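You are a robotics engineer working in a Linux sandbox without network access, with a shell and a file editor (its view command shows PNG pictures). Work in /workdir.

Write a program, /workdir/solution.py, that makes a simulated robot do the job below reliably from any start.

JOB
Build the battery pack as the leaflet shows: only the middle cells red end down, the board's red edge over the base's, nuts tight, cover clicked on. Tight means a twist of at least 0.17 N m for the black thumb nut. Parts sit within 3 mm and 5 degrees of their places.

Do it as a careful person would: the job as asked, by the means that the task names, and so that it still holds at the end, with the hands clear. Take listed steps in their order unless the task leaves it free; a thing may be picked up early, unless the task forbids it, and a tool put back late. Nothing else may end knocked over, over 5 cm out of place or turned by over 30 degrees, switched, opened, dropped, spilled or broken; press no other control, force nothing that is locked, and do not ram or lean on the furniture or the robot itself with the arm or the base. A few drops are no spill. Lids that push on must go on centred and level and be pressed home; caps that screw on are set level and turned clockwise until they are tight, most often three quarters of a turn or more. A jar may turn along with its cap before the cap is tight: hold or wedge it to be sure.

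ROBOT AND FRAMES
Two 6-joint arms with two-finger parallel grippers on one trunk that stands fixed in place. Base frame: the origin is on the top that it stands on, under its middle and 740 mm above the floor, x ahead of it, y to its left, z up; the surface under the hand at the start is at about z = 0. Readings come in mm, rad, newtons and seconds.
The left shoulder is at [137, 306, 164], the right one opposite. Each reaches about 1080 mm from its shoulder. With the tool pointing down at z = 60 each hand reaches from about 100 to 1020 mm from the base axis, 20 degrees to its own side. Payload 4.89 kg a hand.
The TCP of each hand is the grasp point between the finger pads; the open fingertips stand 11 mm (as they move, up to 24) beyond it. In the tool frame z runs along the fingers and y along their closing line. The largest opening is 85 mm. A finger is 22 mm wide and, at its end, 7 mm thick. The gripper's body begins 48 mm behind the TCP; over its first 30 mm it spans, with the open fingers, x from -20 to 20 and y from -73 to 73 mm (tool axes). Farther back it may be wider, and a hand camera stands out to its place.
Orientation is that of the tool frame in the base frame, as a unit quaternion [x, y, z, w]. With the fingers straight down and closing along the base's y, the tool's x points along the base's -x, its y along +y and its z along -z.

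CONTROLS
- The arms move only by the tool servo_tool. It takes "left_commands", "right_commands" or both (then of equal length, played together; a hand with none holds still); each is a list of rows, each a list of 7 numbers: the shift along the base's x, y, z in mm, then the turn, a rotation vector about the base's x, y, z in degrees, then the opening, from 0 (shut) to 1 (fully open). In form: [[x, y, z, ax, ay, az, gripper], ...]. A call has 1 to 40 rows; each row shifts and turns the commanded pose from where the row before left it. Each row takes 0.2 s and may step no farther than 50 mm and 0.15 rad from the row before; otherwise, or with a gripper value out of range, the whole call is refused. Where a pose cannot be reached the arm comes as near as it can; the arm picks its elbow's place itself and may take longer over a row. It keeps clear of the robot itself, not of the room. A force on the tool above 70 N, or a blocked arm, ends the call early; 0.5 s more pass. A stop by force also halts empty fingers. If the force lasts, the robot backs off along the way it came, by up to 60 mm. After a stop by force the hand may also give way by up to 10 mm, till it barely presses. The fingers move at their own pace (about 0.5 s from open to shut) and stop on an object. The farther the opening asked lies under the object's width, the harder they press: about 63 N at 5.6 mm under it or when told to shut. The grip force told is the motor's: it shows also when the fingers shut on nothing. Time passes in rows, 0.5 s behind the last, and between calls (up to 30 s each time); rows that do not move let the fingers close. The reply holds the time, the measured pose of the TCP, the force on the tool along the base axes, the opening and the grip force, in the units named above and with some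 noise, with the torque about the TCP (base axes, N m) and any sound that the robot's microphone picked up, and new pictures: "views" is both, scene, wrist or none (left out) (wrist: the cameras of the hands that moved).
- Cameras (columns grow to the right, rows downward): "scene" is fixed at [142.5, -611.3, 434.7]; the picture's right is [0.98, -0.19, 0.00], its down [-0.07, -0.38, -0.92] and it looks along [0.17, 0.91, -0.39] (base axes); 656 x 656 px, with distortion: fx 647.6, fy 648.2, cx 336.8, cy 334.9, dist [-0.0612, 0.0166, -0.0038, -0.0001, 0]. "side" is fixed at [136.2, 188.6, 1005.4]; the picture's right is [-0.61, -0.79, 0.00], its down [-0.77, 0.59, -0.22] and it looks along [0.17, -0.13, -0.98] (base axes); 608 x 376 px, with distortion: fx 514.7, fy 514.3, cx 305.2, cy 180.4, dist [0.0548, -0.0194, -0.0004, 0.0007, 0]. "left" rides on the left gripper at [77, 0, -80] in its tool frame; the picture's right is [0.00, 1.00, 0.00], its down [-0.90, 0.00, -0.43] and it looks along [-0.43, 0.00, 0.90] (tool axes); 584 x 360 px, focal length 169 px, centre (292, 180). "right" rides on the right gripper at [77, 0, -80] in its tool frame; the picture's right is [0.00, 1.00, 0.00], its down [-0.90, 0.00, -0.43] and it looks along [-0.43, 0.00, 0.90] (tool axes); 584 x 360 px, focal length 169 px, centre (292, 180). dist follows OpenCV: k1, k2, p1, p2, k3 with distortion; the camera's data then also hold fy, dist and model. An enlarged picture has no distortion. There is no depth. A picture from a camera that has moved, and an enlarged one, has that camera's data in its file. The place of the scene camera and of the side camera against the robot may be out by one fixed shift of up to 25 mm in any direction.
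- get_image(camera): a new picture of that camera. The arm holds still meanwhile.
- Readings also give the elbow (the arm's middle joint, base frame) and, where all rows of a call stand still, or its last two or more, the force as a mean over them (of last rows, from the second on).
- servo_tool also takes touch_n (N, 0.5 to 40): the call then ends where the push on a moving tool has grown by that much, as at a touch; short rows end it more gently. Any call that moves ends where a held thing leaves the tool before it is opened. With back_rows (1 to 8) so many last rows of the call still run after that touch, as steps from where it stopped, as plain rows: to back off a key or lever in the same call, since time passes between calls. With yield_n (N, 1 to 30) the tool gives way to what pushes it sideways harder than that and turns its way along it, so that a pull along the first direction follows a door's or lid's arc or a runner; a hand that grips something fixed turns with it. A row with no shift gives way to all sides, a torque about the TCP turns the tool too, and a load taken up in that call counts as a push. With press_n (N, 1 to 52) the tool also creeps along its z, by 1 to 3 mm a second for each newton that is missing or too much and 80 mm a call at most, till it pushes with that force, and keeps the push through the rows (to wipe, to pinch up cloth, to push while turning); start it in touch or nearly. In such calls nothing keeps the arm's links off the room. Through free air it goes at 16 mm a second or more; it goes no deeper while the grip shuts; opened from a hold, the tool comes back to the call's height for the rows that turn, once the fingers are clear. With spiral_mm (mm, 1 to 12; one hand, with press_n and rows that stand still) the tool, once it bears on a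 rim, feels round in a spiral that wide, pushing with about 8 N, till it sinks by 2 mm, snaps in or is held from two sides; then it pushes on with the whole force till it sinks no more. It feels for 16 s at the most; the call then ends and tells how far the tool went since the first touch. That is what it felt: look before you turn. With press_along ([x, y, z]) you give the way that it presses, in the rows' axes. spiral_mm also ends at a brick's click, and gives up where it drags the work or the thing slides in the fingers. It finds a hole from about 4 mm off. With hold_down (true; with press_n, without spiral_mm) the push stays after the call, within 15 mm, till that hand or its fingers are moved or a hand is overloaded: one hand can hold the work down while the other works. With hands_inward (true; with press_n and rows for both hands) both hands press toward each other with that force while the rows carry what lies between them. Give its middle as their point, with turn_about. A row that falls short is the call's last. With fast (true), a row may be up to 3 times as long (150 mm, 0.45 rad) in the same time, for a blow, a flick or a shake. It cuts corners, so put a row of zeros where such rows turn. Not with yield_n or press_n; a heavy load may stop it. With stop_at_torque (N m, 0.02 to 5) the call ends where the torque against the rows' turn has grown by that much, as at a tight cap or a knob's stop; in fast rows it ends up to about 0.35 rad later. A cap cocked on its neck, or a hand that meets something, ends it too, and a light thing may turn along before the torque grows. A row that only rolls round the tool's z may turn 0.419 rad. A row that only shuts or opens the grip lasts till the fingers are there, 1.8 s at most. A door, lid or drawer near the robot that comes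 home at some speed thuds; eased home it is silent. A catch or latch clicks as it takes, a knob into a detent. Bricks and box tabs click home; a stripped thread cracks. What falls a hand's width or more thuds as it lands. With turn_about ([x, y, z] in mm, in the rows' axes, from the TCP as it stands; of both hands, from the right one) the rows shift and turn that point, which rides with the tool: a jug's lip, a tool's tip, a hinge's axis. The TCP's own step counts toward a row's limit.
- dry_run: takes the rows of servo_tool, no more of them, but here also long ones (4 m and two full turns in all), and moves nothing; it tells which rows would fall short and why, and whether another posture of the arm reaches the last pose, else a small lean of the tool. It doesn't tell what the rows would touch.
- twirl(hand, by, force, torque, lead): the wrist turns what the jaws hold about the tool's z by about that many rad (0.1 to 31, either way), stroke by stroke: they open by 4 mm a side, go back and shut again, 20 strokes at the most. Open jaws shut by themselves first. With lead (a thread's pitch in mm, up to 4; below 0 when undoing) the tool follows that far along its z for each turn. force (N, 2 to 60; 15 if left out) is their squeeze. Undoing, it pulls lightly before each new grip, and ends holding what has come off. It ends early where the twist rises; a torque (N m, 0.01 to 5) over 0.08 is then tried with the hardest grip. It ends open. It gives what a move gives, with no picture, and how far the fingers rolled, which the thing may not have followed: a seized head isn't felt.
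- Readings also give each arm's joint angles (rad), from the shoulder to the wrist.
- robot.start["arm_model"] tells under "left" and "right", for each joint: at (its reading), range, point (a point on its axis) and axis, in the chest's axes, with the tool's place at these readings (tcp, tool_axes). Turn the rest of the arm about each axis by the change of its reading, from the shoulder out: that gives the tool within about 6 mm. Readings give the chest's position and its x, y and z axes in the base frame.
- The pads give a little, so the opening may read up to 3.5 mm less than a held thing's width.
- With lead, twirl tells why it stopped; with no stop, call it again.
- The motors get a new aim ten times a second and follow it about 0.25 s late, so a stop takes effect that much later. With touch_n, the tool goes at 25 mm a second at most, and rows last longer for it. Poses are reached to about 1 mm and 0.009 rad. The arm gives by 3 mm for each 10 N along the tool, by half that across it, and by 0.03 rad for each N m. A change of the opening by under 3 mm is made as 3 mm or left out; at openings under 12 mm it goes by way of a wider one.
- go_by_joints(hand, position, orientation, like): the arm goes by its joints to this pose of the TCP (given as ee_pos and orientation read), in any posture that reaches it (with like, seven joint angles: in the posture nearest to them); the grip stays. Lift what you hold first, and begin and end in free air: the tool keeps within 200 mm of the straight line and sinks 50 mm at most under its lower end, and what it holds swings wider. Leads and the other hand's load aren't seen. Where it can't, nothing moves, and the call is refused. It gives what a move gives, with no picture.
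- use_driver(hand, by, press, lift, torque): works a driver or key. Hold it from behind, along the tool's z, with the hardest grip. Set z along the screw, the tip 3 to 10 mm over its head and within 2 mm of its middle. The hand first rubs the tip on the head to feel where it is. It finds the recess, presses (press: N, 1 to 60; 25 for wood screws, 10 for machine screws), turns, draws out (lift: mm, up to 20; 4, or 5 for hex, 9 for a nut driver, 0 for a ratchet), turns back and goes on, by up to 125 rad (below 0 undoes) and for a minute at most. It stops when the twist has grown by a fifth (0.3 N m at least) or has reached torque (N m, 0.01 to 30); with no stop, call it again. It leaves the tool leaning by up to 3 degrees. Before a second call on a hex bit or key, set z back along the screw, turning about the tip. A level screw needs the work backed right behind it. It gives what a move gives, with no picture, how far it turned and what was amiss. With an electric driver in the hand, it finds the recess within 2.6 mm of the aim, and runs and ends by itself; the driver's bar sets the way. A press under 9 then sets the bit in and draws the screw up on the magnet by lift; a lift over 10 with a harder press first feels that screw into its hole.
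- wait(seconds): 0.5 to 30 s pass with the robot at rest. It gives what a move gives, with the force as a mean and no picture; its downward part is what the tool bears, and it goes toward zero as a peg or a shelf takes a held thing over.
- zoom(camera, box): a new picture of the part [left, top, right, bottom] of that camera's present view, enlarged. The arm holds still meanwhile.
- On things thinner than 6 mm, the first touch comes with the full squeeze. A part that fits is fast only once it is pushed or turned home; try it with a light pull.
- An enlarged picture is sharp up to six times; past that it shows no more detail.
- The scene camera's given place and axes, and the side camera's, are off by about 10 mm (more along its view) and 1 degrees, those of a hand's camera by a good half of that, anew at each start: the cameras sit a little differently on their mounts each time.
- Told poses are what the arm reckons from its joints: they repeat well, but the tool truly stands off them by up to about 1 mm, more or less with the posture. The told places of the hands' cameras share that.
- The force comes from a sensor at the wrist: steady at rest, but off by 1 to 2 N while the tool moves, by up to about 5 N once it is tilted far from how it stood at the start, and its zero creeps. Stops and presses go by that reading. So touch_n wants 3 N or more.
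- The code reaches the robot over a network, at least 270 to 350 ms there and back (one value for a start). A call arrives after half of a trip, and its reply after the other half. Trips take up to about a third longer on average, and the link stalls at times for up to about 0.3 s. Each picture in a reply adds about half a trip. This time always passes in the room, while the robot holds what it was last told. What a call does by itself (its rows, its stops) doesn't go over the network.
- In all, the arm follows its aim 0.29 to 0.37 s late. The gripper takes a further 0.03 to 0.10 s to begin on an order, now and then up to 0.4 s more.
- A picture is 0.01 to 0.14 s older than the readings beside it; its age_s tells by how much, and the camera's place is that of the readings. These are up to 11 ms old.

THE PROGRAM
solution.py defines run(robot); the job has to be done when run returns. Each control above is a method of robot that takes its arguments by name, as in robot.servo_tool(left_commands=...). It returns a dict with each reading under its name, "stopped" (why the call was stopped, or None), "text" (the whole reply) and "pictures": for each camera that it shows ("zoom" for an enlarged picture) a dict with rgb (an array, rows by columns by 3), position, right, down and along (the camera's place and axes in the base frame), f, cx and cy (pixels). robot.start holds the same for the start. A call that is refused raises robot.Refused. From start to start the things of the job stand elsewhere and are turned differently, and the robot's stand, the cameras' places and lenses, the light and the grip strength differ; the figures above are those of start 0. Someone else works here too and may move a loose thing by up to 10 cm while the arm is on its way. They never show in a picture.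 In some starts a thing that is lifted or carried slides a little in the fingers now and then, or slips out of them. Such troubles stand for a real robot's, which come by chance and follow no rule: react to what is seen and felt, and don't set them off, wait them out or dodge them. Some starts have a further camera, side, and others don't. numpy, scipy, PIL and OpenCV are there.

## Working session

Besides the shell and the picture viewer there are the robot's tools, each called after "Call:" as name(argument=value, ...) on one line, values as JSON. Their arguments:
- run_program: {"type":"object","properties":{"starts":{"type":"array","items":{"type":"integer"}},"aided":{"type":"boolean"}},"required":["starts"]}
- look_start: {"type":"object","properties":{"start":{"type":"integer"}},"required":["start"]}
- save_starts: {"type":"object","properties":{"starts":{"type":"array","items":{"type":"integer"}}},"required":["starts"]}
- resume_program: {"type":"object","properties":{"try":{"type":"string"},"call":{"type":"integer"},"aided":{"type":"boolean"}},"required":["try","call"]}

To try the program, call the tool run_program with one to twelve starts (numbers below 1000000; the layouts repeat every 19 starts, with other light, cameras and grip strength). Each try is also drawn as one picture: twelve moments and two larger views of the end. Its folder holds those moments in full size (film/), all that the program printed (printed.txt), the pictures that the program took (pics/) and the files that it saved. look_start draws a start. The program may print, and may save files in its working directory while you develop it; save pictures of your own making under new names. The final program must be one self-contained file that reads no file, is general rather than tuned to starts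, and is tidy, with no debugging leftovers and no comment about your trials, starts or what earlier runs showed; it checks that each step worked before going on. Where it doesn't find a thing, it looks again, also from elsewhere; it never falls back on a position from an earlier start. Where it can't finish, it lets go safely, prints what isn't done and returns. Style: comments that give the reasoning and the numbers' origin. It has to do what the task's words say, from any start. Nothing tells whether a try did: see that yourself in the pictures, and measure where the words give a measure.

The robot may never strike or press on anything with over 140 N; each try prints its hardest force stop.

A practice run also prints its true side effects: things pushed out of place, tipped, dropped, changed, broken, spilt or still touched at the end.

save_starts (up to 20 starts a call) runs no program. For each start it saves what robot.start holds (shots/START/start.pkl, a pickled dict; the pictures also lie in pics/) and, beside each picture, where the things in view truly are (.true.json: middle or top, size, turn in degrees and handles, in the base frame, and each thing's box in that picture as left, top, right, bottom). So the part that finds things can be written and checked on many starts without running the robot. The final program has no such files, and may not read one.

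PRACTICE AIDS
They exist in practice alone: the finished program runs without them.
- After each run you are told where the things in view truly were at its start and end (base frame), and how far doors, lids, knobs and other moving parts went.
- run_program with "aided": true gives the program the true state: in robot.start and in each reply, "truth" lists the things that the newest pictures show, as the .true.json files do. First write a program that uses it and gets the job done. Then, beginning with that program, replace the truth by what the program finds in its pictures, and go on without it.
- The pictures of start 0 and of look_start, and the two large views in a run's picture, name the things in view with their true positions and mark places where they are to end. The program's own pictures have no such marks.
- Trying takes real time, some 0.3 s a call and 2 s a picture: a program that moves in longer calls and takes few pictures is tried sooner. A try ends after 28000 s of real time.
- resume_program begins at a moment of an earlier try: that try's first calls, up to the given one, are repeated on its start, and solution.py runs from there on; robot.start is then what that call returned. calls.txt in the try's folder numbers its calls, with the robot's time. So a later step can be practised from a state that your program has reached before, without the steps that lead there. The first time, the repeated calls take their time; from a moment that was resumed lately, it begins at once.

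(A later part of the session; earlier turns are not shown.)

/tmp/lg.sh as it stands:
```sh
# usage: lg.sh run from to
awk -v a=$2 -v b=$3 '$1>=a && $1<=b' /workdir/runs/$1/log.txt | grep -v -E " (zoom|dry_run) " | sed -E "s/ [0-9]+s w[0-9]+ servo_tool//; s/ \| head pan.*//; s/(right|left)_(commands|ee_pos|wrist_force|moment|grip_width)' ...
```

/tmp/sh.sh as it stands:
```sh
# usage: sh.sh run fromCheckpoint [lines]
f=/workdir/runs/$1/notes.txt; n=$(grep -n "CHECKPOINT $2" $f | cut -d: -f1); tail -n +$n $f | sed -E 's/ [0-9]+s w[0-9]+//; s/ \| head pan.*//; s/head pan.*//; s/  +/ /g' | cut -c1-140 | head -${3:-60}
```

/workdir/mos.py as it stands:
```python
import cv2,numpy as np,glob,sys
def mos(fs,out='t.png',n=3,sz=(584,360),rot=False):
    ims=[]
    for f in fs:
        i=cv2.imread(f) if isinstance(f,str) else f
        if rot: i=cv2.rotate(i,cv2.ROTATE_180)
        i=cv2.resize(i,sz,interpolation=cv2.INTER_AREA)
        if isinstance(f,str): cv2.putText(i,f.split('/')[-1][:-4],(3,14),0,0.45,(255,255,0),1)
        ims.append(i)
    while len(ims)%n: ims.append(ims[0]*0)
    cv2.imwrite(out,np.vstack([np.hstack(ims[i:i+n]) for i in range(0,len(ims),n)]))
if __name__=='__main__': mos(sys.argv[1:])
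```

```bash
cd /workdir; bash /tmp/sh.sh 043_start17 s11 80; grep -n "70\.\|force above\|over 70" runs/043_start17/log.txt | grep -i "stop" | cut -c1-400 | head
```

```text
611 CHECKPOINT s11
616 chosen nut right 0 0 45 11.50 [0. 0. 0.] 35 5.90
618 sight nut 0.91 1.00 at [433.7 86.9 -0. ] d [ 0.46 -0.4 -0.05] r [-0.1 0.05 0.72]
621 sight nut 0.88 1.00 at [434. 87.1 -0. ] d [0.29 0.18 0.02] r [ 0.03 0.06 -0. ]
624 gripped nut 24.40 0.00 at [-0.5 0.2 32.8] d [-0.45 0.2 0.17] r [-0.09 -0.02 -0.09]
629 sight pack 0.65 0.83 at [271.7 53.8 0.1] d [-0.07 0.24 -0.08] r [0.12 0.11 0.21]
632 in hand nut0.85 0.85 0.78 at [233.3 27.9 112.1] d [-0.25 -0.07 -0.29] r [ 0.01 0.04 -0.11]
633 stud 0.90 0.00 at [232.6 28.1 89. ] d [0.29 0.31 0. ] r [-0. -0. 0.]
636 settled nut 0.00 0.00 at [231.7 27.7 124.4] d [-0.21 -0.01 -0.17] r [ 0.06 -0.18 -0.24]
637 down 5.63 [-0.9 0.3 -0.1]
645 stroke True 4.80 [ 0.1 0.2 -0.42] 24.40 [-2.6 -3. 9.6] [-0.05 -0.2 0.03]
652 stroke True 3.86 [-0.2 -1. -0.92] 24.40 [-2. -1.8 7.6] [0.05 0.01 0.01]
659 stroke True 2.92 [-0.1 -0.5 -0.32] 24.40 [ 0.7 -2.5 7.7] [-0.07 -0.02 0. ]
666 stroke True 1.98 [ 0.5 0.2 -0.42] 24.40 [0. 1. 9.3] [-0.06 -0.04 0.01]
674 stroke True 1.05 [ 0.1 0.5 -1.12] 24.40 [-0.1 0.3 6.7] [ 0.06 -0.12 0.02]
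681 stroke True 0.11 [-0.1 -0.6 -0.42] 24.40 [-2.4 -2.3 10. ] [ 0. -0.07 0.03]
689 bit 0.04 0.80 [ 0.2 -0.1 -5.02] 24.40 [-2.3 0.3 21. ]
690 bit 0.03 0.94 [ 0.2 -0.2 -5.02] 24.40 [-3.5 -3.1 21.8]
698 bit 0.04 0.94 [ 0. -0.1 -5.32] 24.40 [-2.5 -1.9 19.4]
706 bit 0.04 0.94 [-0.1 0. -5.32] 23.20 [-3.3 -2.8 19.5]
714 bit 0.01 0.78 [-0.5 -0.1 -5.02] 23.20 [-0.3 -4.9 21.6]
715 bit 0.00 0.94 [-0.5 -0.1 -5.12] 23.20 [-0.6 -3.1 19.5]
723 bit 0.03 0.87 [ 0.3 -0.2 -5.02] 23.20 [-0.9 -3.6 21.6]
724 bit -0.01 0.94 [ 0.3 -0.2 -5.12] 23.20 [-0.5 -4.1 19.2]
732 bit 0.16 0.81 [-0.2 -0.1 -5.12] 23.20 [-3.7 -2.6 21.9]
733 bit 0.16 0.94 [-0.1 -0.1 -5.22] 23.20 [-4. -2.4 19.8]
741 bit 0.20 0.44 [-0.3 0. -5.32] 23.20 [-2.6 -1.8 22. ]
742 bit 0.30 0.61 [-0.3 0. -5.42] 23.20 [-3.3 -3.1 21.9]
743 bit 0.34 0.73 [-0.2 0.1 -5.52] 23.20 [-3.1 -2.5 21.8]
747 sight pack 0.80 0.85 at [270.4 52.9 0.2] d [-1.3 -0.87 0.06] r [-0.14 0.16 -0.53]
747 on pack nut 0.93 0.87 at [230.9 27.5 80.8] d [-0.06 0.05 -0.08] r [ 0.28 0.1 -0. ]
747 CHECKPOINT s12
752 chosen nut right 0 0 45 7.70 [0. 0. 0.] 35 5.90
754 sight nut 0.91 0.90 at [366.4 76.3 0. ] d [-0.31 -0.55 0.02] r [-0.09 0.02 0. ]
758 sight nut 0.00 0.00 at [366.4 76.3 -0. ] d [ 0. 0.01 -0.02] r [ 0.09 -0.02 0. ]
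758 TROUBLE the nut is not where it was
775 found nut 0.00 0.00 at [366. 76.3 -0. ] d [-0.35 -0.02 -0.02] r [ 0.09 -0. 25.32]
781 chosen nut right 0 0 45 7.20 [0. 0. 0.] 35 5.90
783 sight nut 0.96 0.90 at [366.1 76.5 0. ] d [0.08 0.24 0.02] r [0. 0.08 0.72]
786 sight nut 0.00 0.00 at [366.1 76.5 -0. ] d [ 0.01 -0. -0.02] r [-0. -0.08 -0. ]
786 TROUBLE the nut is not where it was
803 found nut 0.00 0.00 at [366.2 76.5 0. ] d [ 0.1 -0.03 -0.02] r [ -0.02 -0.08 -20.26]
809 chosen nut right 0 0 45 8.30 [0. 0. 0.] 35 5.90
811 sight nut 0.93 0.89 at [366.1 76.3 0. ] d [-0.14 -0.21 0. ] r [ 0.03 0.05 -0. ]
814 sight nut 0.00 0.00 at [366.1 76.3 0. ] d [ 0.01 -0. -0. ] r [-0.03 -0.05 -0. ]
814 TROUBLE the nut is not where it was
831 found nut 0.00 0.00 at [365.8 76.4 0. ] d [-0.29 0.15 -0. ] r [ -0.04 -0.04 -25.58]
837 chosen nut right 0 0 45 9.20 [0. 0. 0.] 35 5.90
839 sight nut 0.87 0.92 at [366.1 76.1 0. ] d [ 0.37 -0.28 0. ] r [-0.04 0.03 0.79]
842 sight nut 0.00 0.00 at [366.1 76.1 0. ] d [ 0. 0.01 -0. ] r [ 0.04 -0.03 0. ]
842 TROUBLE the nut is not where it was
859 found nut 0.00 0.00 at [365.9 76.5 0. ] d [-0.2 0.34 -0. ] r [ 0.03 -0.04 -38.3 ]
865 chosen nut right 0 0 45 7.20 [0. 0. 0.] 35 5.90
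867 sight nut 0.92 0.89 at [366.2 76.3 -0. ] d [ 0.3 -0.17 -0. ] r [-0.04 0.07 0. ]
870 sight nut 0.00 0.00 at [366.2 76.3 0. ] d [0.01 0.01 0. ] r [ 0.04 -0.07 0. ]
870 TROUBLE the nut is not where it was
887 found nut 0.00 0.00 at [366. 76.5 0. ] d [-0.28 0.17 0. ] r [ 0.02 -0.08 -24.68]
893 chosen nut right 0 0 45 8.70 [0. 0. 0.] 35 5.90
895 sight nut 0.83 0.98 at [366. 76.5 0. ] d [0.01 0.05 0. ] r [0.03 0.03 0. ]
899 sight nut 0.00 0.00 at [366. 76.5 0. ] d [ 0. -0. -0.] r [-0.03 -0.03 -0. ]
899 TROUBLE the nut is not where it was
916 found nut 0.00 0.00 at [365.8 76.5 -0. ] d [-0.18 -0.05 -0. ] r [ -0.04 -0.02 -43.95]
922 chosen nut right 0 0 45 7.70 [0. 0. 0.] 35 5.90
924 sight nut 0.90 0.91 at [366.1 76.4 -0. ] d [ 0.32 -0.1 -0.04] r [-0.04 0.09 0.72]
927 sight nut 0.00 0.00 at [366.1 76.4 -0. ] d [0.01 0.01 0.04] r [ 0.04 -0.09 0. ]
927 TROUBLE the nut is not where it was
944 found nut 0.00 0.00 at [366.1 76.3 0. ] d [-0.03 -0.04 0.04] r [ 0.04 -0.09 -8.22]
950 chosen nut right 0 0 45 10.40 [0. 0. 0.] 35 5.90
952 sight nut 0.86 0.96 at [366.5 76.3 -0. ] d [ 0.42 -0.03 -0.01] r [-0.01 0.04 0.08]
956 sight nut 0.93 1.00 at [366.3 76.5 0. ] d [-0.16 0.19 0.03] r [ 0.06 -0.03 0.08]
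959 gripped nut 24.00 0.00 at [ 0.9 0.4 32.8] d [0.88 0.36 0.13] r [0.06 0.01 0.1 ]
964 sight pack 0.88 0.74 at [271. 52.8 0.2] d [ 0.6 -0.1 -0.03] r [-0.02 -0.43 0.1 ]
967 in hand nut0.92 0.92 0.97 at [309.6 78.2 117.3] d [-0.31 -0.24 -0.12] r [ 0.11 0.32 -0. ]
968 stud 0.88 0.00 at [310.4 78.6 89. ] d [ 0.47 0.21 -0. ] r [ 0. -0. -0.]
977 settled nut 0.00 0.00 at [309.8 78.8 125.1] d [-0.64 -0.23 0.02] r [ 0.23 0.23 -0.03]
978 down 5.12 [-0.4 0.6 -0.3]
986 stroke True 4.73 [-0.3 0.4 -0.32] 23.20 [-0.6 1.2 8. ] [-0.14 0.01 0. ]
993 stroke True 3.85 [-0.4 -0.1 -0.32] 23.20 [-2.6 -2.5 8.9] [ 0.02 -0.04 0.03]
1001 stroke True 2.98 [-0.3 0.1 -0.32] 23.20 [-1.4 0.1 7.7] [ 0. -0.06 0. ]
1008 stroke True 2.10 [ 0.2 -0.2 -0.62] 23.20 [-0.8 1.1 8. ] [-0.02 0. 0.02]
1261:1261 2169s w3127 servo_tool {'right_commands': '3 rows sum [-0.85 -0.9  -6.97  0.37 -0.66 -0.09] g5.0'} => right_ee_pos: [270.8, 52.4, 258.2] | right_wrist_force: [-0.1, -0.3, -1.8] | right_moment: [0.05, -0.01, -0.05] | right_grip_width: 14.0 | stops so far: 1, the hardest at 70 N
1263:1263 2172s w3129 servo_tool {'right_commands': '3 rows sum [ 0.35 -0.3  -1.87 -0.25  0.24 -0.08] g5.0'} => right_ee_pos: [270.6, 52.4, 254.3] | right_wrist_force: [-0.1, -0.4, -2.1] | right_moment: [0.07, -0.02, -0.03] | right_grip_width: 14.0 | stops so far: 1, the hardest at 70 N
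1264:1264 2173s w3130 servo_tool {'right_commands': '3 rows sum [-0.35  0.1  -1.97  0.18  0.   -0.08] g5.0'} => right_ee_pos: [270.6, 52.6, 252.5] | right_wrist_force: [0.1, -0.3, -1.8] | right_moment: [0.05, -0.02, -0.04] | right_grip_width: 14.0 | stops so far: 1, the hardest at 70 N
1265:1265 2175s w3132 servo_tool {'right_commands': '3 rows sum [ 0.    0.   -4.17 -0.   -0.    0.  ] g5.0'} => right_ee_pos: [270.6, 52.6, 247.7] | right_wrist_force: [0.1, -0.8, -1.7] | right_moment: [0.13, 0.0, -0.05] | right_grip_width: 14.0 | stops so far: 1, the hardest at 70 N
1266:1266 2178s w3134 servo_tool {'right_commands': '10 rows sum [ 0.    0.   -6.37 -0.   -0.    0.  ] g5.0', 'touch_n': 4.8} => right_ee_pos: [270.5, 52.6, 241.3] | right_wrist_force: [0.0, -0.8, -1.7] | right_moment: [0.1, -0.01, -0.03] | right_grip_width: 14.0 | stops so far: 1, the hardest at 70 N
1267:1267 2185s w3143 servo_tool {'right_commands': '33 rows sum [  0.     0.   -92.97  -0.    -0.     0.  ] g5.0', 'touch_n': 7} => right_ee_pos: [270.7, 52.7, 148.8] | right_wrist_force: [-0.3, -0.4, -2.0] | right_moment: [0.0, 0.02, -0.02] | right_grip_width: 14.0 | stops so far: 1, the hardest at 70 N
1268:1268 2188s w3151 servo_tool {'right_commands': '12 rows sum [ 0.    0.   -7.47 -0.   -0.    0.  ] g5.0', 'touch_n': 5} => right_ee_pos: [270.1, 52.2, 146.9] | right_wrist_force: [-0.2, -0.6, -0.6] | right_moment: [-0.08, 0.12, -0.03] | right_grip_width: 14.0 | stops so far: 1, the hardest at 70 N | stopped in row 7 (right hand): the force on the tool changed by as much as was asked; the comma
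1269:1269 2191s w3163 servo_tool {'right_commands': '10 rows sum [0. 0. 0. 0. 0. 0.] g5.0', 'press_n': 50, 'press_along': [-0.0825860354993661, -0.09903297123546201, -0.9916511570853802]} => right_ee_pos: [270.9, 53.3, 140.7] | right_wrist_force: [0.2, 2.9, 48.6] | right_moment: [-0.18, -0.09, -0.02] | right_grip_width: 14.0 | heard: snap | stops so far: 1, the hardest at 70 N
```

```bash
cd /workdir; ls runs/043_start17 | grep -E "n0(754|758|956|786)"; grep -n "stops so far" runs/043_start17/log.txt | head -1 | cut -c1-600; cat src/g_find.py
```

```text
n0754_sight_nut.jpg
n0754_sight_nut.pkl
n0758_sight_nut.jpg
n0758_sight_nut.pkl
n0786_sight_nut.jpg
n0786_sight_nut.pkl
n0956_sight_nut.jpg
n0956_sight_nut.pkl
1237:1237 2132s w3092 servo_tool {'right_commands': '8 rows sum [0. 0. 0. 0. 0. 0.] g0.0', 'press_n': 50, 'press_along': [-0.08683169435595423, -0.10944306832844738, -0.9901931486584468]} => right_ee_pos: [258.3, 45.5, 130.1] | right_wrist_force: [0.4, -0.4, -0.7] | right_moment: [0.05, 0.03, -0.01] | right_grip_width: 0.0 | heard: snap | stops so far: 1, the hardest at 70 N | stopped in row 5 (right hand): the force on the tool passed its limit at 70 N (the readings are from after the stop); the commanded pose is now the measured one
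# ---------------------------------------------------------------------------------------
# Finding parts: by paint first, then by shape
# ---------------------------------------------------------------------------------------

BENCH_CORNER, BENCH_SIZE = np.array([-60, -480]), np.array([700, 1080])
RACK_TOP = 24


def on_grid(picture, image, z, step, outside=0):
    """An image of the picture's size, laid on a level grid over the bench."""
    rows, columns = (BENCH_SIZE / step).astype(int)
    return cv2.warpPerspective(image, picture.from_plane(z, BENCH_CORNER, step), (columns, rows),
                               flags=cv2.INTER_LINEAR | cv2.WARP_INVERSE_MAP, borderValue=(outside,) * 3)


def paint_of(picture, kind):
    return np.max([picture.likeness(colour) for colour in kind.paints], axis=0)


def paint_places(pictures, kind, step=3.0):
    """The points where the pictures agree best on a blot of the kind's paint, best first.

    Drawings on the leaflets have the same paints, but shift from view to view."""
    heights = sorted({round(apply(rest, kind.blot)[2] + kind.props[-1][0]) for rest in kind.rests})
    blur, layers = kind.blot_width / 4 / step, []
    for z in heights:
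        votes = sum(on_grid(p, paint_of(p, kind), z, step) for p in pictures)
        views = sum(on_grid(p, np.ones(p.rgb.shape[:2], np.float32), z, step) for p in pictures)
        share = (votes / (views + 0.5)).astype(np.float32)
        layers.append(cv2.GaussianBlur(share, (0, 0), blur) - cv2.GaussianBlur(share, (0, 0), 3 * blur))
    best = np.max(layers, axis=0)
    peaks = (best == ndimage.maximum_filter(best, int(4 * blur) + 3)) & (best > 0.02)
    points = np.c_[BENCH_CORNER + step * np.argwhere(peaks), np.take(heights, np.argmax(layers, axis=0)[peaks])]
    return points[np.argsort(-best[peaks])]


def best_views(pictures, kind, place, count=5):
    """The pictures that show the most of the kind's paint round a point, and the share of
    those that ought to show it that do."""
    reach = kind.blot_width * np.linspace(-0.5, 0.5, 7)
    points = lattice(reach, reach, [0]) + place
    pictures = [p for p in pictures if in_sight(p, points, ()).mean() > 0.75]
    if not pictures:
        return [], 0
    paints = np.array([sample(paint_of(p, kind), p.project(points)[None]).mean() for p in pictures])
    good = [pictures[i] for i in np.argsort(-paints) if paints[i] > 0.35 * paints.max()]
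    return good[:count], len(good) / (len(pictures) + 0.5)


def racked(kind, poses):
    """Whether cells at these poses stand in the rack, which hides their feet."""
    return (kind is CELL) & (abs(apply(poses, kind.middle)[..., 2] - 38.5) < 3)


def hiding(kind, T):
    x, y, _ = T[:3, 3]
    return [block((x - 25, x + 25), (y - 25, y + 25), (0, RACK_TOP))] if racked(kind, T) else []


def paint_support(pictures, kind, poses):
    """For each pose, how well the spots that face the cameras have their colours (-1 to 1).

    A spot that shows another of the part's colours counts against the pose: that tells a
    cell's ends apart, and the board's."""
    shape = kind.shape
    colours, total, weights = sorted(set(shape.colours)), 0, 1e-6
    floor = RACK_TOP * racked(kind, poses)[:, None] - 1
    for colour in colours:
        spots = shape.spots[shape.colours == colour]
        spots = spots[np.random.default_rng(0).permutation(len(spots))[:120]]
        points, normals = (spots[:, i] @ poses[:, :3, :3].transpose(0, 2, 1) for i in (0, 1))
        points = points + poses[:, None, :3, 3]
        found, facing = 0, 1e-6
        for picture in pictures:
            rivals = [picture.likeness(other) for other in colours if other != colour]
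            image = picture.likeness(colour) - (np.max(rivals, axis=0) * 0.6 if rivals else 0)
            faces = (unit(picture.camera[:3, 3] - points) * normals).sum(axis=2) - 0.1
            faces = np.maximum(faces, 0) * (points[..., 2] > floor)
            found = found + (sample(image, picture.project(points)) * faces).sum(axis=1)
            facing = facing + faces.sum(axis=1)
        weight = np.sqrt(facing * np.sum(shape.colours == colour) / len(spots))
        total, weights = total + weight * found / facing, weights + weight
    return total / weights


def resting_prior(kind, T):
    """A part may lie anywhere, but its height and tilt are known within its play."""
    drop, tilt = kind.play
    return Prior(T, [10, 10, drop], [tilt, tilt, 20])


def guesses_by_paint(pictures, kind, place):
    """Poses near a place that fit the paint: all ways of resting climb toward it."""
    lying = [(turn(Z * yaw) @ shift(z=z) @ turn(Y * radians(tilt)) @ rest, number)
             for number, rest in enumerate(kind.rests) for z, tilt in kind.props for yaw in kind.yaws(rest, 16)]
    guesses, ways = shift(*place[:2]) @ np.array([T for T, _ in lying]), np.array([way for _, way in lying])
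    for step in (0.4, 0.25, 0.25, 0.12, 0.12, 0.06, 0.06, 0.03):
        tries = [shift(*xy * step * kind.radius) @ guesses for xy in lattice([0, -1, 1], [0, -1, 1])]
        pivots = np.array([shift(*point) for point in apply(guesses, kind.blot)])
        tries += [pivots @ turn(Z * angle) @ inv(pivots) @ guesses for angle in (-step, step)]
        tries = np.stack(tries, axis=1)
        support = paint_support(pictures, kind, tries.reshape(-1, 4, 4)).reshape(len(tries), -1)
        guesses, support = tries[np.arange(len(tries)), support.argmax(axis=1)], support.max(axis=1)
        order = np.argsort(-support)
        rank = np.array([np.sum(ways[order[:i]] == ways[number]) for i, number in enumerate(order)])
        keep = order[(rank == 0) | (rank < 16) & (support[order] > support.max() - 0.15 - step)]
        guesses, ways, support = guesses[keep], ways[keep], support[keep]
    distinct = []
    for T, way in zip(guesses[support > 0.25], ways):
        if all(apart(T, other)[0] > 3 or apart(T, other)[1] > 0.25 for other, _ in distinct):
            if sum(way == other for _, other in distinct) < 4:
                distinct.append((T, way))
    return [T for T, _ in distinct]


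def locate(pictures, kind, place, others=()):
    """The pose near a point that explains the pictures best, and its merit: the shares of
    edges met and of paint found, and half the share of views that agree (2.5 at most)."""
    pictures, agreement = best_views(pictures, kind, place)
    reach = np.clip(kind.radius / 15, 1.5, 4)
    reaches, best = (reach, 0.6 * reach, 0.3 * reach, 0.5), (0, None, None)

    def judged(T, share, guess):
        fallen = kind.rest_number(T) >= kind.usual      # that needs clear evidence
        return share + paint_support(pictures, kind, T[None])[0] + agreement / 2 - 0.15 * fallen, T, guess
    for guess in guesses_by_paint(pictures, kind, place) if pictures else []:
        result = fit(pictures, kind.shape, resting_prior(kind, guess), reaches, [*others, *hiding(kind, guess)])
        best = max(best, judged(*result, guess), key=lambda result: result[0])
    merit, T, guess = best
    if merit > 1.1:
        # A long part can settle with only its long edges in place, so it is also slid about.
        others, steps = [*others, *hiding(kind, guess)], np.linspace(-0.3, 0.3, 41) * kind.radius
        offsets = lattice(steps, steps, [0])
        slide = offsets[sum(edge_support(picture, kind.shape, T, offsets, others) for picture in pictures).argmax()]
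        starts = [T, shift(*slide) @ T] if norm(slide) > reach else [T]
        results = [shaken_fit(pictures, kind.shape, resting_prior(kind, guess), reaches,
                              [reach, reach, 0, 0, 0, 0.07], 8, others, start) for start in starts]
        merit, T, _ = max((judged(*result, guess) for result in results), key=lambda result: result[0])
    return merit, T


def find(pictures, kind, count, known, caution=0.0):
    """Up to so many parts of a kind that are none of the known parts, the surest first.

    Dark corners can pass for nuts, bright wood for the fuse and paper for holders, so these
    need more merit than the rest. caution: how much more than usual is asked."""
    if not pictures:
        return []
    least = {NUT: 2.0, FUSE: 1.8, HOLDER: 1.75}.get(kind, 1.55) + caution
    places, found, parts = paint_places(pictures, kind), {}, []
    for part in known:
        places = places[part.distance(places) > 2]
    for number, place in enumerate(places[:2 * count + 14]):
        if number > count + 1 and sum(found[part] > least + 0.25 for part in parts) >= count:
            break
        near = [part.solids[0] for part in known if norm(part.middle - place) < 200]
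        merit, T = locate(pictures, kind, place, near)
        if merit > least:
            found[Part(kind, kind.rested(T))], parts = merit, []
            for part in sorted(found, key=found.get, reverse=True):
                if not any(part.overlaps(other) for other in [*known, *parts]):
                    parts.append(part)
    return parts[:count]


def recognise(picture, kind, pose, others):
    """Finds a part near its supposed pose in one close picture. Gives the shares of its
    edges and of its paint that are seen, and its pose."""
    def judged(guess, favour, reach):
        T, share = close_fit(picture, kind, guess, [15, 15, 0.7], [0.3, 0.3, 15], reach, others)
        paint = paint_seen(picture, kind.shape, T, others)
        return share + paint + favour, share, paint, T

    def fallen(T):
        return kind.rest_number(T) >= kind.usual
    guesses, results = [pose, *kind.lookalikes(pose)], []
    if kind in PLUGS:      # from afar their pins hardly show
        guesses += guesses_by_paint([picture], kind, apply(pose, kind.blot))
    for number, guess in enumerate(guesses):
        # Whether a part has fallen over is hard to tell from one side alone.
        favour = 0.04 * (number == 0) - 0.25 * (fallen(guess) != fallen(pose))
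        results.append(judged(kind.rested(guess), favour, np.clip(kind.radius / 15, 1.5, 3)))
        if number < 2 and max(result[0] for result in results) < 1.95 and results[-1][1] < 0.9:
            results.append(judged(scanned(picture, kind, kind.rested(guess), others), favour, 0.2 + kind.radius / 50))
    return max(results, key=lambda result: result[0])[1:]


# ---------------------------------------------------------------------------------------
# Everything else on the bench, as a cloud of points
# ---------------------------------------------------------------------------------------

def edge_heights(pictures, heights, step):
    """For each pixel of each picture, the number of the height at which the pictures' edges
    agree best when they are laid on a level plane, and how well they agree there."""
    levels = [np.log(picture.smooth + 25) for picture in pictures]
    best = np.zeros((len(pictures), *PICTURE_SIZE[::-1]), np.float32)
    layer = np.zeros(best.shape, np.uint8)
    grid = tuple((BENCH_SIZE / step).astype(int))
    for number, z in enumerate(heights):
        total, views = np.zeros((*grid, 6), np.float32), np.zeros(grid, np.float32)
        for picture, level in zip(pictures, levels):
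            laid = on_grid(picture, level, z, step, np.nan)
            left, top, width, height = cv2.boundingRect(np.uint8(np.isfinite(laid[..., 0])))
            if min(width, height) > 3:
                window = np.s_[top:top + height, left:left + width]
                slopes = np.dstack([cv2.Sobel(laid[window], -1, *order, scale=1 / 8) for order in ((1, 0), (0, 1))])
                strength = np.sqrt(np.einsum("ijk,ijk->ij", slopes, slopes) + 0.06 ** 2)
                total[window] += np.nan_to_num(slopes / strength[..., None])
                views[window] += np.isfinite(strength)
        agreement = np.sqrt(np.einsum("ijk,ijk->ij", total, total)) / (views + 2) * np.float32(1 - z / 2000)
        for i, picture in enumerate(pictures):
            seen = cv2.warpPerspective(agreement, picture.from_plane(z, BENCH_CORNER, step), tuple(PICTURE_SIZE))
            layer[i][seen > best[i]] = number
            best[i] = np.maximum(best[i], seen)
    return layer, best


def strange_edges(picture, parts):
    """The picture's edge pixels that belong to none of the known parts."""
    edges = cv2.Canny(cv2.GaussianBlur(picture.rgb, (0, 0), 1), 25, 50, L2gradient=True)
    for solid in (solid for part in parts for solid in part.solids):
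        hull = cv2.convexHull(np.int32(np.clip(picture.project(solid.skin(12)), -3000, 3000)))
        cv2.fillConvexPoly(edges, hull, 0)
        cv2.polylines(edges, [hull], True, 0, 7)
    return edges > 0


def relief(pictures, parts, step=2.0):
    """Points on the edges of whatever else stands on the bench.

    A point counts if four pictures put an edge there, and their cameras don't stand in one
    line: an edge that runs along such a line would fit at any height."""
    heights = np.r_[np.arange(0, 60, 3.0), np.arange(60, 200, 4.0)]
    layer, agreement = edge_heights(pictures, heights, step)
    eyes = np.array([picture.camera[:3, 3] for picture in pictures])
    voters = np.zeros((len(heights), *(BENCH_SIZE / step).astype(int)), np.uint64)      # a bit for each picture
    cells, points = [], []
    for i, (picture, eye) in enumerate(zip(pictures, eyes)):
        v, u = np.nonzero(strange_edges(picture, parts) & (agreement[i] > 0.45))
        rays = apply(picture.camera, np.c_[(np.c_[u, v] - picture.centre) / picture.f, np.ones(len(u))]) - eye
        points.append(eye + rays * ((heights[layer[i][v, u]] - eye[2]) / rays[:, 2])[:, None])
        place = np.round((points[-1][:, :2] - BENCH_CORNER) / step).astype(int)
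        cells.append(np.c_[layer[i][v, u], place])
        for offset in lattice([-1, 0, 1], [0, 1], [0, 1]).astype(int):
            voters[tuple(np.clip(cells[-1] + offset, 0, np.array(voters.shape) - 1).T)] |= np.uint64(1 << i)
    bits = voters[tuple(np.clip(np.vstack(cells), 0, np.array(voters.shape) - 1).T)]
    groups, group_of = np.unique(bits, return_inverse=True)
    members = (groups[:, None] >> np.arange(len(pictures), dtype=np.uint64)) & np.uint64(1) > 0
    sound = np.array([row.sum() >= 4 and np.linalg.eigvalsh(np.cov(eyes[row, :2].T))[0] > 30 ** 2 for row in members])
    points = np.vstack(points)[sound[group_of]]
    points = np.unique(np.round(points[points[:, 2] > 5] / 3), axis=0) * 3
    for part in parts:
        points = points[part.distance(points) > 4]
    points = points[KDTree(points).query_ball_point(points, 8, return_length=True) >= 6]
    # Shadows' edges and chance agreements make small clusters that belong to nothing.
    tree = KDTree(points)
    _, cluster = connected_components(tree.sparse_distance_matrix(tree, 15, output_type="coo_matrix"))
    return points[np.bincount(cluster)[cluster] > 25]
```

```bash
cd /workdir; cat src/e_fit.py; cat dev.py | head -80
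```

```text
# ---------------------------------------------------------------------------------------
# Fitting a shape to the edges in pictures
# ---------------------------------------------------------------------------------------

def in_sight(picture, points, solids):
    """Which points (base frame) lie in the picture and behind none of the solids."""
    pixels = picture.project(points)
    seen = ((pixels > 2) & (pixels < np.array(picture.rgb.shape[1::-1]) - 3)).all(axis=1)
    eye = picture.camera[:3, 3]
    for solid in [*solids, *picture.fingers]:
        if seen.any():
            seen[seen] = ~solid.hides(points[seen], eye)
    return seen


def sample(image, pixels, border=cv2.BORDER_CONSTANT):
    pixels = np.asarray(pixels, np.float32)
    return cv2.remap(image, pixels[..., 0], pixels[..., 1], cv2.INTER_LINEAR, borderMode=border)


def edges_in_sight(picture, shape, T, others=()):
    """The shape's edge samples that the picture shows: in its own frame, and their directions."""
    eye = picture.camera[:3, 3]
    local, tangents = shape.outline(apply(inv(T), eye))
    points = apply(T, local)
    along = picture.project(apply(T, local + 0.1 * tangents)) - picture.project(points)
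    seen = in_sight(picture, points, [*(s.moved(T) for s in shape.solids), *others])
    seen &= norm(along, axis=1) > 0.025 * picture.f / norm(points - eye, axis=1)      # not seen end on
    return local[seen], unit(along[seen])


def edge_support(picture, shape, T, offsets, others=(), lines=None):
    """How well the picture's edges follow the shape's, for each of many shifts of T."""
    local, along = edges_in_sight(picture, shape, T, others)
    if len(local) < 8:
        return np.zeros(len(offsets))
    few = slice(None, None, ceil(len(local) / (80 if lines is None else 200)))
    ux, uy = along[few].T
    found = sample(picture.lines if lines is None else lines, picture.project(apply(T, local[few]) + offsets[:, None]))
    return (found * np.c_[uy ** 2 - ux ** 2, -2 * ux * uy]).sum(axis=2).mean(axis=1)


def scanned(picture, kind, T, others=()):
    """The pose on the bench round T that the picture's edges support best. A fit by itself
    finds edges only within a millimetre or two."""
    middle, step = apply(T, kind.middle), 0.2 + kind.radius / 50
    offsets = step * lattice(range(-13, 14), range(-13, 14), [0])
    lines = cv2.GaussianBlur(picture.lines, (0, 0), 0.4 * step * picture.f / norm(middle - picture.camera[:3, 3]))
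    angles = np.linspace(-0.5, 0.5, 29) if kind.symmetry or abs(T[2, 2]) < 0.5 else [0]
    spun = [shift(*middle) @ turn(Z * angle) @ shift(*-middle) @ T for angle in angles]
    support = np.array([edge_support(picture, kind.shape, S, offsets, others, lines) for S in spun])
    angle, offset = np.unravel_index(support.argmax(), support.shape)
    return shift(*offsets[offset]) @ spun[angle]


def lattice(*axes):
    return np.array(np.meshgrid(*axes, indexing="ij"), float).reshape(len(axes), -1).T


class EdgeMatch:
    """For each edge sample in sight, the nearest good edge that the picture has there."""

    def __init__(self, picture, shape, T, reach_mm, others=()):
        self.picture = picture
        self.local, along = edges_in_sight(picture, shape, T, others)
        pixels = picture.project(apply(T, self.local))
        self.px_per_mm = picture.f / norm(T[:3, 3] - picture.camera[:3, 3])
        self.across = along[:, ::-1] * [1, -1]
        self.found, self.offsets = np.zeros(len(pixels), bool), np.zeros(len(pixels))
        if len(pixels):
            self.search(pixels, along, max(2.5, reach_mm * self.px_per_mm))
        self.targets = (pixels * self.across).sum(axis=1) + self.offsets

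    def search(self, pixels, along, reach):
        steps = np.arange(-ceil(reach) - 2, ceil(reach) + 2.1, 0.5)
        lines = pixels[:, None] + steps[:, None] * self.across[:, None]
        profile = sum(sample(self.picture.smooth, lines + side * along[:, None], cv2.BORDER_REPLICATE)
                      for side in (-1.5, 0, 1.5)) / 3
        slope = norm(profile[:, 2:] - profile[:, :-2], axis=2)
        before, here, after, steps = slope[:, :-2], slope[:, 1:-1], slope[:, 2:], steps[2:-2]
        peaks = (here >= before) & (here > after) & (here > self.picture.faintest_edge)
        merit = peaks * np.sqrt(here) * np.exp(-(steps / reach) ** 2)
        best = (np.arange(len(pixels)), merit.argmax(axis=1))
        bend = np.minimum(before[best] - 2 * here[best] + after[best], -1e-6)
        self.found = peaks[best]
        self.offsets = np.where(self.found, steps[best[1]] + 0.25 * (before[best] - after[best]) / bend, 0)

    def misses(self, T):
        """Misses in pixels at the pose T, the points, and each miss's gradient by its point."""
        points, camera = apply(T, self.local), self.picture.camera
        miss = (self.picture.project(points) * self.across).sum(axis=1) - self.targets
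        seen = apply(inv(camera), points)
        depth = seen[:, 2:]
        gradient = np.c_[self.across, -(self.across * seen[:, :2] / depth).sum(axis=1)] * self.picture.f / depth
        return miss, points, gradient @ camera[:3, :3].T

    def weights(self, miss, reach_mm):
        scale = max(0.5, 0.3 * reach_mm * self.px_per_mm)
        return self.found / (1 + (miss / scale) ** 2) / scale


def by_twist(points, gradient, origin):
    return np.c_[gradient, np.cross(points - origin, gradient)]


def nudged(T, twist):
    """T shifted and turned about its own origin, along the base's axes."""
    return placed(turn(twist[3:]) @ T, T[:3, 3] + twist[:3])


class Prior:
    """What is known of a pose beforehand: how far it may shift and turn along given axes."""

    def __init__(self, T, shifts, degrees, axes=np.eye(4)):
        self.T = T
        self.matrix = np.kron(np.eye(2), axes[:3, :3].T) / np.r_[shifts, np.radians(degrees)][:, None]

    def miss(self, T):
        return self.matrix @ np.r_[T[:3, 3] - self.T[:3, 3], rotvec_of(T @ inv(self.T))]


def fit(pictures, shape, prior, reaches=(3, 1.5, 0.8, 0.5), others=(), T=None):
    """The pose at which the shape's edges lie on the pictures', and the share that do."""
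    T = prior.T if T is None else T
    for reach in reaches:
        matches = [EdgeMatch(picture, shape, T, reach, others) for picture in pictures]
        for _ in range(3):
            rows, misses, hits = [prior.matrix], [prior.miss(T)], []
            for match in matches:
                miss, points, gradient = match.misses(T)
                weights = match.weights(miss, reach)
                rows.append(by_twist(points, gradient, T[:3, 3]) * weights[:, None])
                misses.append(miss * weights)
                hits.extend(match.found & (abs(miss) < max(0.9, 0.25 * match.px_per_mm)))
            if shape.is_round:      # its spin about its axis can't be seen, and must not drift
                rows.append([[0, 0, 0, *(1e4 * T[:3, 2])]])
                misses.append([0])
            rows = np.vstack(rows)
            T = nudged(T, -np.linalg.solve(rows.T @ rows, rows.T @ np.concatenate(misses)))
    return T, np.sum(hits) / max(len(hits), 12)


def shaken_fit(pictures, shape, prior, reaches, shake, count, others=(), T=None):
    """Where edges run close together a fit can settle on a wrong one, so this one starts
    anew from shaken poses till nearly all edges are met."""
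    T, share = fit(pictures, shape, prior, reaches, others, T)
    for twist in np.random.default_rng(0).normal(size=(count, 6)) * shake:
        if share > 0.96:
            break
        other, other_share = fit(pictures, shape, prior, reaches, others, nudged(T, twist))
        if other_share > share:
            T, share = other, other_share
    return T, share


def close_fit(picture, kind, T, shifts, degrees, reach, others=(), axes=np.eye(4)):
    """Fits one close picture, given how far off the pose may be along some axes.

    One picture tells distance only by size, and a rim seen 0.1 mm too wide puts a cell 2 mm
    too near. So the fitted place is weighed against the known one along the line of sight."""
    spread_of = np.r_[np.minimum(shifts, reach), np.radians(np.minimum(degrees, 2))]
    shake = abs(np.kron(np.eye(2), axes[:3, :3])) @ spread_of
    prior = Prior(T, shifts, degrees, axes)
    fitted, share = shaken_fit([picture], kind.shape, prior, (reach, 0.6 * reach, min(0.7, 0.6 * reach), 0.4), shake, 5, others)
    moved = apply(fitted, kind.middle) - apply(T, kind.middle)
    ray = apply(fitted, kind.middle) - picture.camera[:3, 3]
    doubt = np.outer(ray, ray) * (0.15 / kind.blot_width * 2) ** 2 + 0.05 ** 2 * np.eye(3)
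    known = axes[:3, :3] @ np.diag(np.square(shifts)) @ axes[:3, :3].T
    return shift(*-doubt @ np.linalg.solve(known + doubt, moved)) @ fitted, share


def paint_seen(picture, shape, T, others=()):
    """How well the spots that are in sight have their colours (0 to 1)."""
    points, normals = apply(T, shape.spots[:, 0]), shape.spots[:, 1] @ T[:3, :3].T
    seen = (unit(picture.camera[:3, 3] - points) * normals).sum(axis=1) > 0.3
    seen &= in_sight(picture, points + 0.3 * normals, [*(solid.moved(T) for solid in shape.solids), *others])
    # From near, a part may itself set the level against which black and white are judged.
    loosely = {"black": "not light", "white": "not dark"}
    scores = [sample(picture.likeness(loosely.get(colour, colour)), picture.project(points[seen & (shape.colours == colour)])[None])
              for colour in set(shape.colours[seen])]
    return np.hstack(scores).mean() if scores else 0.0


def zoom_on(arm, points, margin=6):
    """An enlarged picture in which the points (base frame) fill the frame."""
    camera = arm.pose @ arm.told_mount @ arm.camera_error
    local = apply(inv(camera), points)
    pixels = arm.focal * local[:, :2] / np.maximum(local[:, 2:], 1) + PICTURE_SIZE / 2
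    low, high = (np.clip(p, 0, PICTURE_SIZE) for p in (pixels.min(axis=0) - margin, pixels.max(axis=0) + margin))
    # Past six times the picture shows no more detail.
    size = np.ceil(PICTURE_SIZE * np.clip(((high - low) / PICTURE_SIZE).max(), 1 / 6, 1))
    corner = np.clip(np.round((low + high - size) / 2), 0, PICTURE_SIZE - size)
    return zoom(arm, [*corner, *(corner + size)])


def zoom(arm, box):
    reply = arm.robot.zoom(camera=arm.side, box=[int(v) for v in box])
    return Picture(arm, reply["pictures"]["zoom"])


def calibrate(arm):
    """Finds how the camera truly sits on the hand, from where it sees the open pads.

    Its told place is off by some 6 mm and 0.6 degrees along each axis, far more than the
    parts' play. Returns the share of the pads' edges that were met."""
    pads, steps = open_pads(), np.arange(-24, 24.1, 1.5)
    arm.camera_error = np.eye(4)
    wide = zoom(arm, [0, 0, *PICTURE_SIZE])
    wide.fingers = []
    offsets = lattice(steps, steps, steps)
    support = np.concatenate([edge_support(wide, pads, wide.tool, some) for some in np.array_split(offsets, 4)])
    T = shift(*offsets[support.argmax()]) @ wide.tool
    prior = Prior(wide.tool, [6] * 3, [0.6] * 3)
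    T, _ = fit([wide], pads, Prior(wide.tool, [6] * 3, [0.05] * 3), (1.5, 1), T=T)
    points = pads.edges[:, 0]
    close = [zoom_on(arm, apply(T, points[s * points[:, 1] > 0])) for s in (-1, 1)]
    for picture in close:
        picture.fingers, picture.told = [], wide.told      # the camera rides with the pads
    T, share = shaken_fit(close, pads, prior, (0.8, 0.5, 0.3, 0.3), [0.6] * 3 + [0.015] * 3, 60, T=T)
    arm.camera_error = inv(wide.told) @ wide.tool @ inv(T) @ wide.told
    return share


import glob,pickle,sys,numpy as np,cv2
exec(''.join(open(f).read() for f in sorted(glob.glob('/workdir/src/*.py'))))
from mos import mos
class FakeRobot:
    def __init__(s,start): s.start=start
def load(run):
    d=pickle.load(open(glob.glob(f'/workdir/runs/{run}/data.pkl')[0],'rb'))
    arms={s:Arm(FakeRobot(d['start']),s) for s in('left','right')}
    pics=[]
    for x in d['data']:
        arms[x['side']].width=x['width'];p=Picture(arms[x['side']],x['pic']);p.tag=x['tag'];p.width=x['width'];p.said=x['pose'];pics.append(p)
    return arms,pics
np.set_printoptions(precision=2,suppress=True,linewidth=170)

def draw(p,items,k=1,others=()):
    im=cv2.resize(p.rgb[...,::-1],None,fx=k,fy=k,interpolation=cv2.INTER_CUBIC)
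    for shape,T in items:
        m=EdgeMatch(p,shape,T,0.5,others)
        for u,f,o in zip(p.project(apply(T,m.local)),m.found,m.offsets):
            cv2.circle(im,tuple(int(v) for v in ((u+.5)*k-.5)*8),int(6*k**.5),(0,255,0) if f and abs(o)<1 else (255,0,255),-1,cv2.LINE_AA,3)
    return im
def ortho(p,T,xs,ys,s):
    x,y=np.meshgrid(np.arange(*xs,s),np.arange(*ys,s)[::-1])
    return sample(p.rgb,p.project(apply(T,np.dstack([x,y,0*x]))))[...,::-1].copy()
def dims(P,build,par,prior,rounds=4,reach=(2,1.2,.8,.5),fixed=(),each=False):
    par=dict(par);T=prior.T
    for rc in reach:
        T,sc=fit(P,build(**par),prior,(max(rc,1),rc),T=T)
        Ts=[fit([p],build(**par),Prior(T,[.3,.3,.1],[.1,.1,.2]),(rc,))[0] if each else T for p in P]
        def cost(par):
            sh=build(**par);c=[]
            for p,t in zip(P,Ts):
                m=EdgeMatch(p,sh,t,rc);s=max(.6,.4*rc*m.px_per_mm)
                c.extend(np.where(m.found,1-1/(1+(m.offsets/s)**2),1))
            return np.mean(c)
        for k in par:
            if k in fixed: continue
            ds=np.linspace(-rc,rc,11);cs=np.array([cost({**par,k:par[k]+d}) for d in ds]);i=int(np.clip(cs.argmin(),2,8))
            a=np.polyfit(ds[i-2:i+3],cs[i-2:i+3],2);par[k]+=np.clip(-a[1]/2/a[0],ds[i-1],ds[i+1]) if a[0]>0 else ds[cs.argmin()]
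    T,sc=fit(P,build(**par),prior,(.5,),T=T)
    print({k:round(float(v),2) for k,v in par.items()},'T',T[:3,3],np.degrees(rotvec_of(T)),'score %.2f'%sc)
    return par,T
import inspect
def defaults(f): return {k:v.default for k,v in inspect.signature(f).parameters.items()}

def survey_of(n):
    r=glob.glob(f'/workdir/runs/01[12]_start{n}')[0]
    arms,pics=load(r.split('/')[-1])
    cal=pickle.load(open(r+'/cal.pkl','rb'))
    for a in arms.values(): a.camera_error=cal[a.side]; a.cast=colour_cast([p for p in pics if p.arm is a])
    truth=list(pickle.load(open(r+'/data.pkl','rb'))['truth'].values())
    return arms,pics,truth

import json
def file_pic(path):
    d=json.load(open(path+'.json'));d['rgb']=cv2.imread(path+'.png')[...,::-1].copy();return d

KINDS={k.name:k for k in NEEDED}
def crops(pics,kind,T,n=4,size=220,k=3):
    out=[]
    for p in best_views(pics,kind,apply(T,kind.blot))[0][:n]:
        im=draw(p,[(kind.shape,T)],k);c=p.project(apply(T,kind.middle))*k
        r=int(max(60,1.3*k*kind.radius*p.f/norm(T[:3,3]-p.camera[:3,3])))
        out.append(cv2.resize(cv2.getRectSubPix(im,(2*r,2*r),tuple(map(float,c))),(size,size),interpolation=cv2.INTER_AREA))
    return out+[np.zeros((size,size,3),np.uint8)]*(n-len(out))

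def cloud_image(cl,known):
    im=np.zeros((700,1080,3),np.uint8)
    for p in known:
        for x,y,z in p.skin: im[int(np.clip(639-x,0,699)),int(np.clip(599-y,0,1079))]=140
    cl=cl[np.argsort(cl[:,2])];col=cv2.applyColorMap(np.uint8(np.clip(np.sqrt(cl[:,2]/200),0,1)*255)[:,None],cv2.COLORMAP_TURBO)[:,0]
    for (x,y,z),c in zip(cl,col): cv2.circle(im,(int(599-y),int(639-x)),2,tuple(map(int,c)),-1)
    return im
def stored(n):
    return pickle.load(open(f'/tmp/cloud{n}.pkl','rb')),[Part(KINDS[k],T) for k,T in pickle.load(open(f'/tmp/known{n}.pkl','rb'))]

class KeptArm: pass
def kept(path):
    d=pickle.load(open(path,'rb'));a=KeptArm();a.camera_error=d['err'];a.cast=d.get('cast',0);a.width=d['width'];a.told_mount=inv(d['tool'])@d['told']
    T=d['told'];p=Picture(a,dict(rgb=d['rgb'],f=d['f'],cx=d['centre'][0]+.5,cy=d['centre'][1]+.5,right=T[:3,0],down=T[:3,1],along=T[:3,2],position=T[:3,3]))
```

```bash
cd /workdir; python - <<'E'
from mos import mos
r='runs/043_start17/'
mos([r+'n0754_sight_nut.jpg',r+'n0758_sight_nut.jpg',r+'n0786_sight_nut.jpg',r+'n0956_sight_nut.jpg'],'/tmp/m.png',2,(500,308))
E
bash /tmp/lg.sh 043_start17 1233 1239 330
```

```text
1233 {19 rows sum [ 15.25 10.98 -4.46 -52.16 19.04 81.22] g0.0} => [258.2, 44.9, 165.8] | [0.0, -0.3, -0.2] | [0.05, -0.02, -0.02] | 0.0
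1234 {4 rows sum [ 0.25 0.58 -17.16 -0. 0. 0. ] g0.0} => [258.8, 45.6, 148.5] | [0.1, -0.5, 0.2] | [0.09, 0.01, -0.01] | 0.0
1235 {3 rows sum [ 0. 0. -9.86 -0. 0. -0. ] g0.0} => [258.8, 45.4, 139.2] | [0.3, 0.2, -0.9] | [-0.04, 0.02, -0.03] | 0.0
1236 {17 rows sum [ 0. 0. -11.36 -0. 0. -0. ] g0.0, touch_n: 5} => [258.7, 45.6, 135.4] | [0.1, 0.2, 0.3] | [0.0, -0.02, 0.0] | 0.0 | stopped in row 8 (right hand): the force on the tool changed by as much as was asked; the commanded pose now lies on the rows line, as far along as the tool got
1237 {8 rows sum [0. 0. 0. 0. 0. 0.] g0.0, press_n: 50, press_along: [-0.08683169435595423, -0.10944306832844738, -0.9901931486584468]} => [258.3, 45.5, 130.1] | [0.4, -0.4, -0.7] | [0.05, 0.03, -0.01] | 0.0 | heard: snap | stops so far: 1, the hardest at 70 N | stopped in row 5 (right hand): the force on the tool passed its lim
1238 {8 rows sum [ 0. 0. 55. 0. -0. -0.] g0.0} => [258.1, 45.4, 185.1] | [-0.1, -0.5, -1.3] | [0.08, -0.03, -0.03] | 0.0 | stops so far: 1, the hardest at 70 N
```

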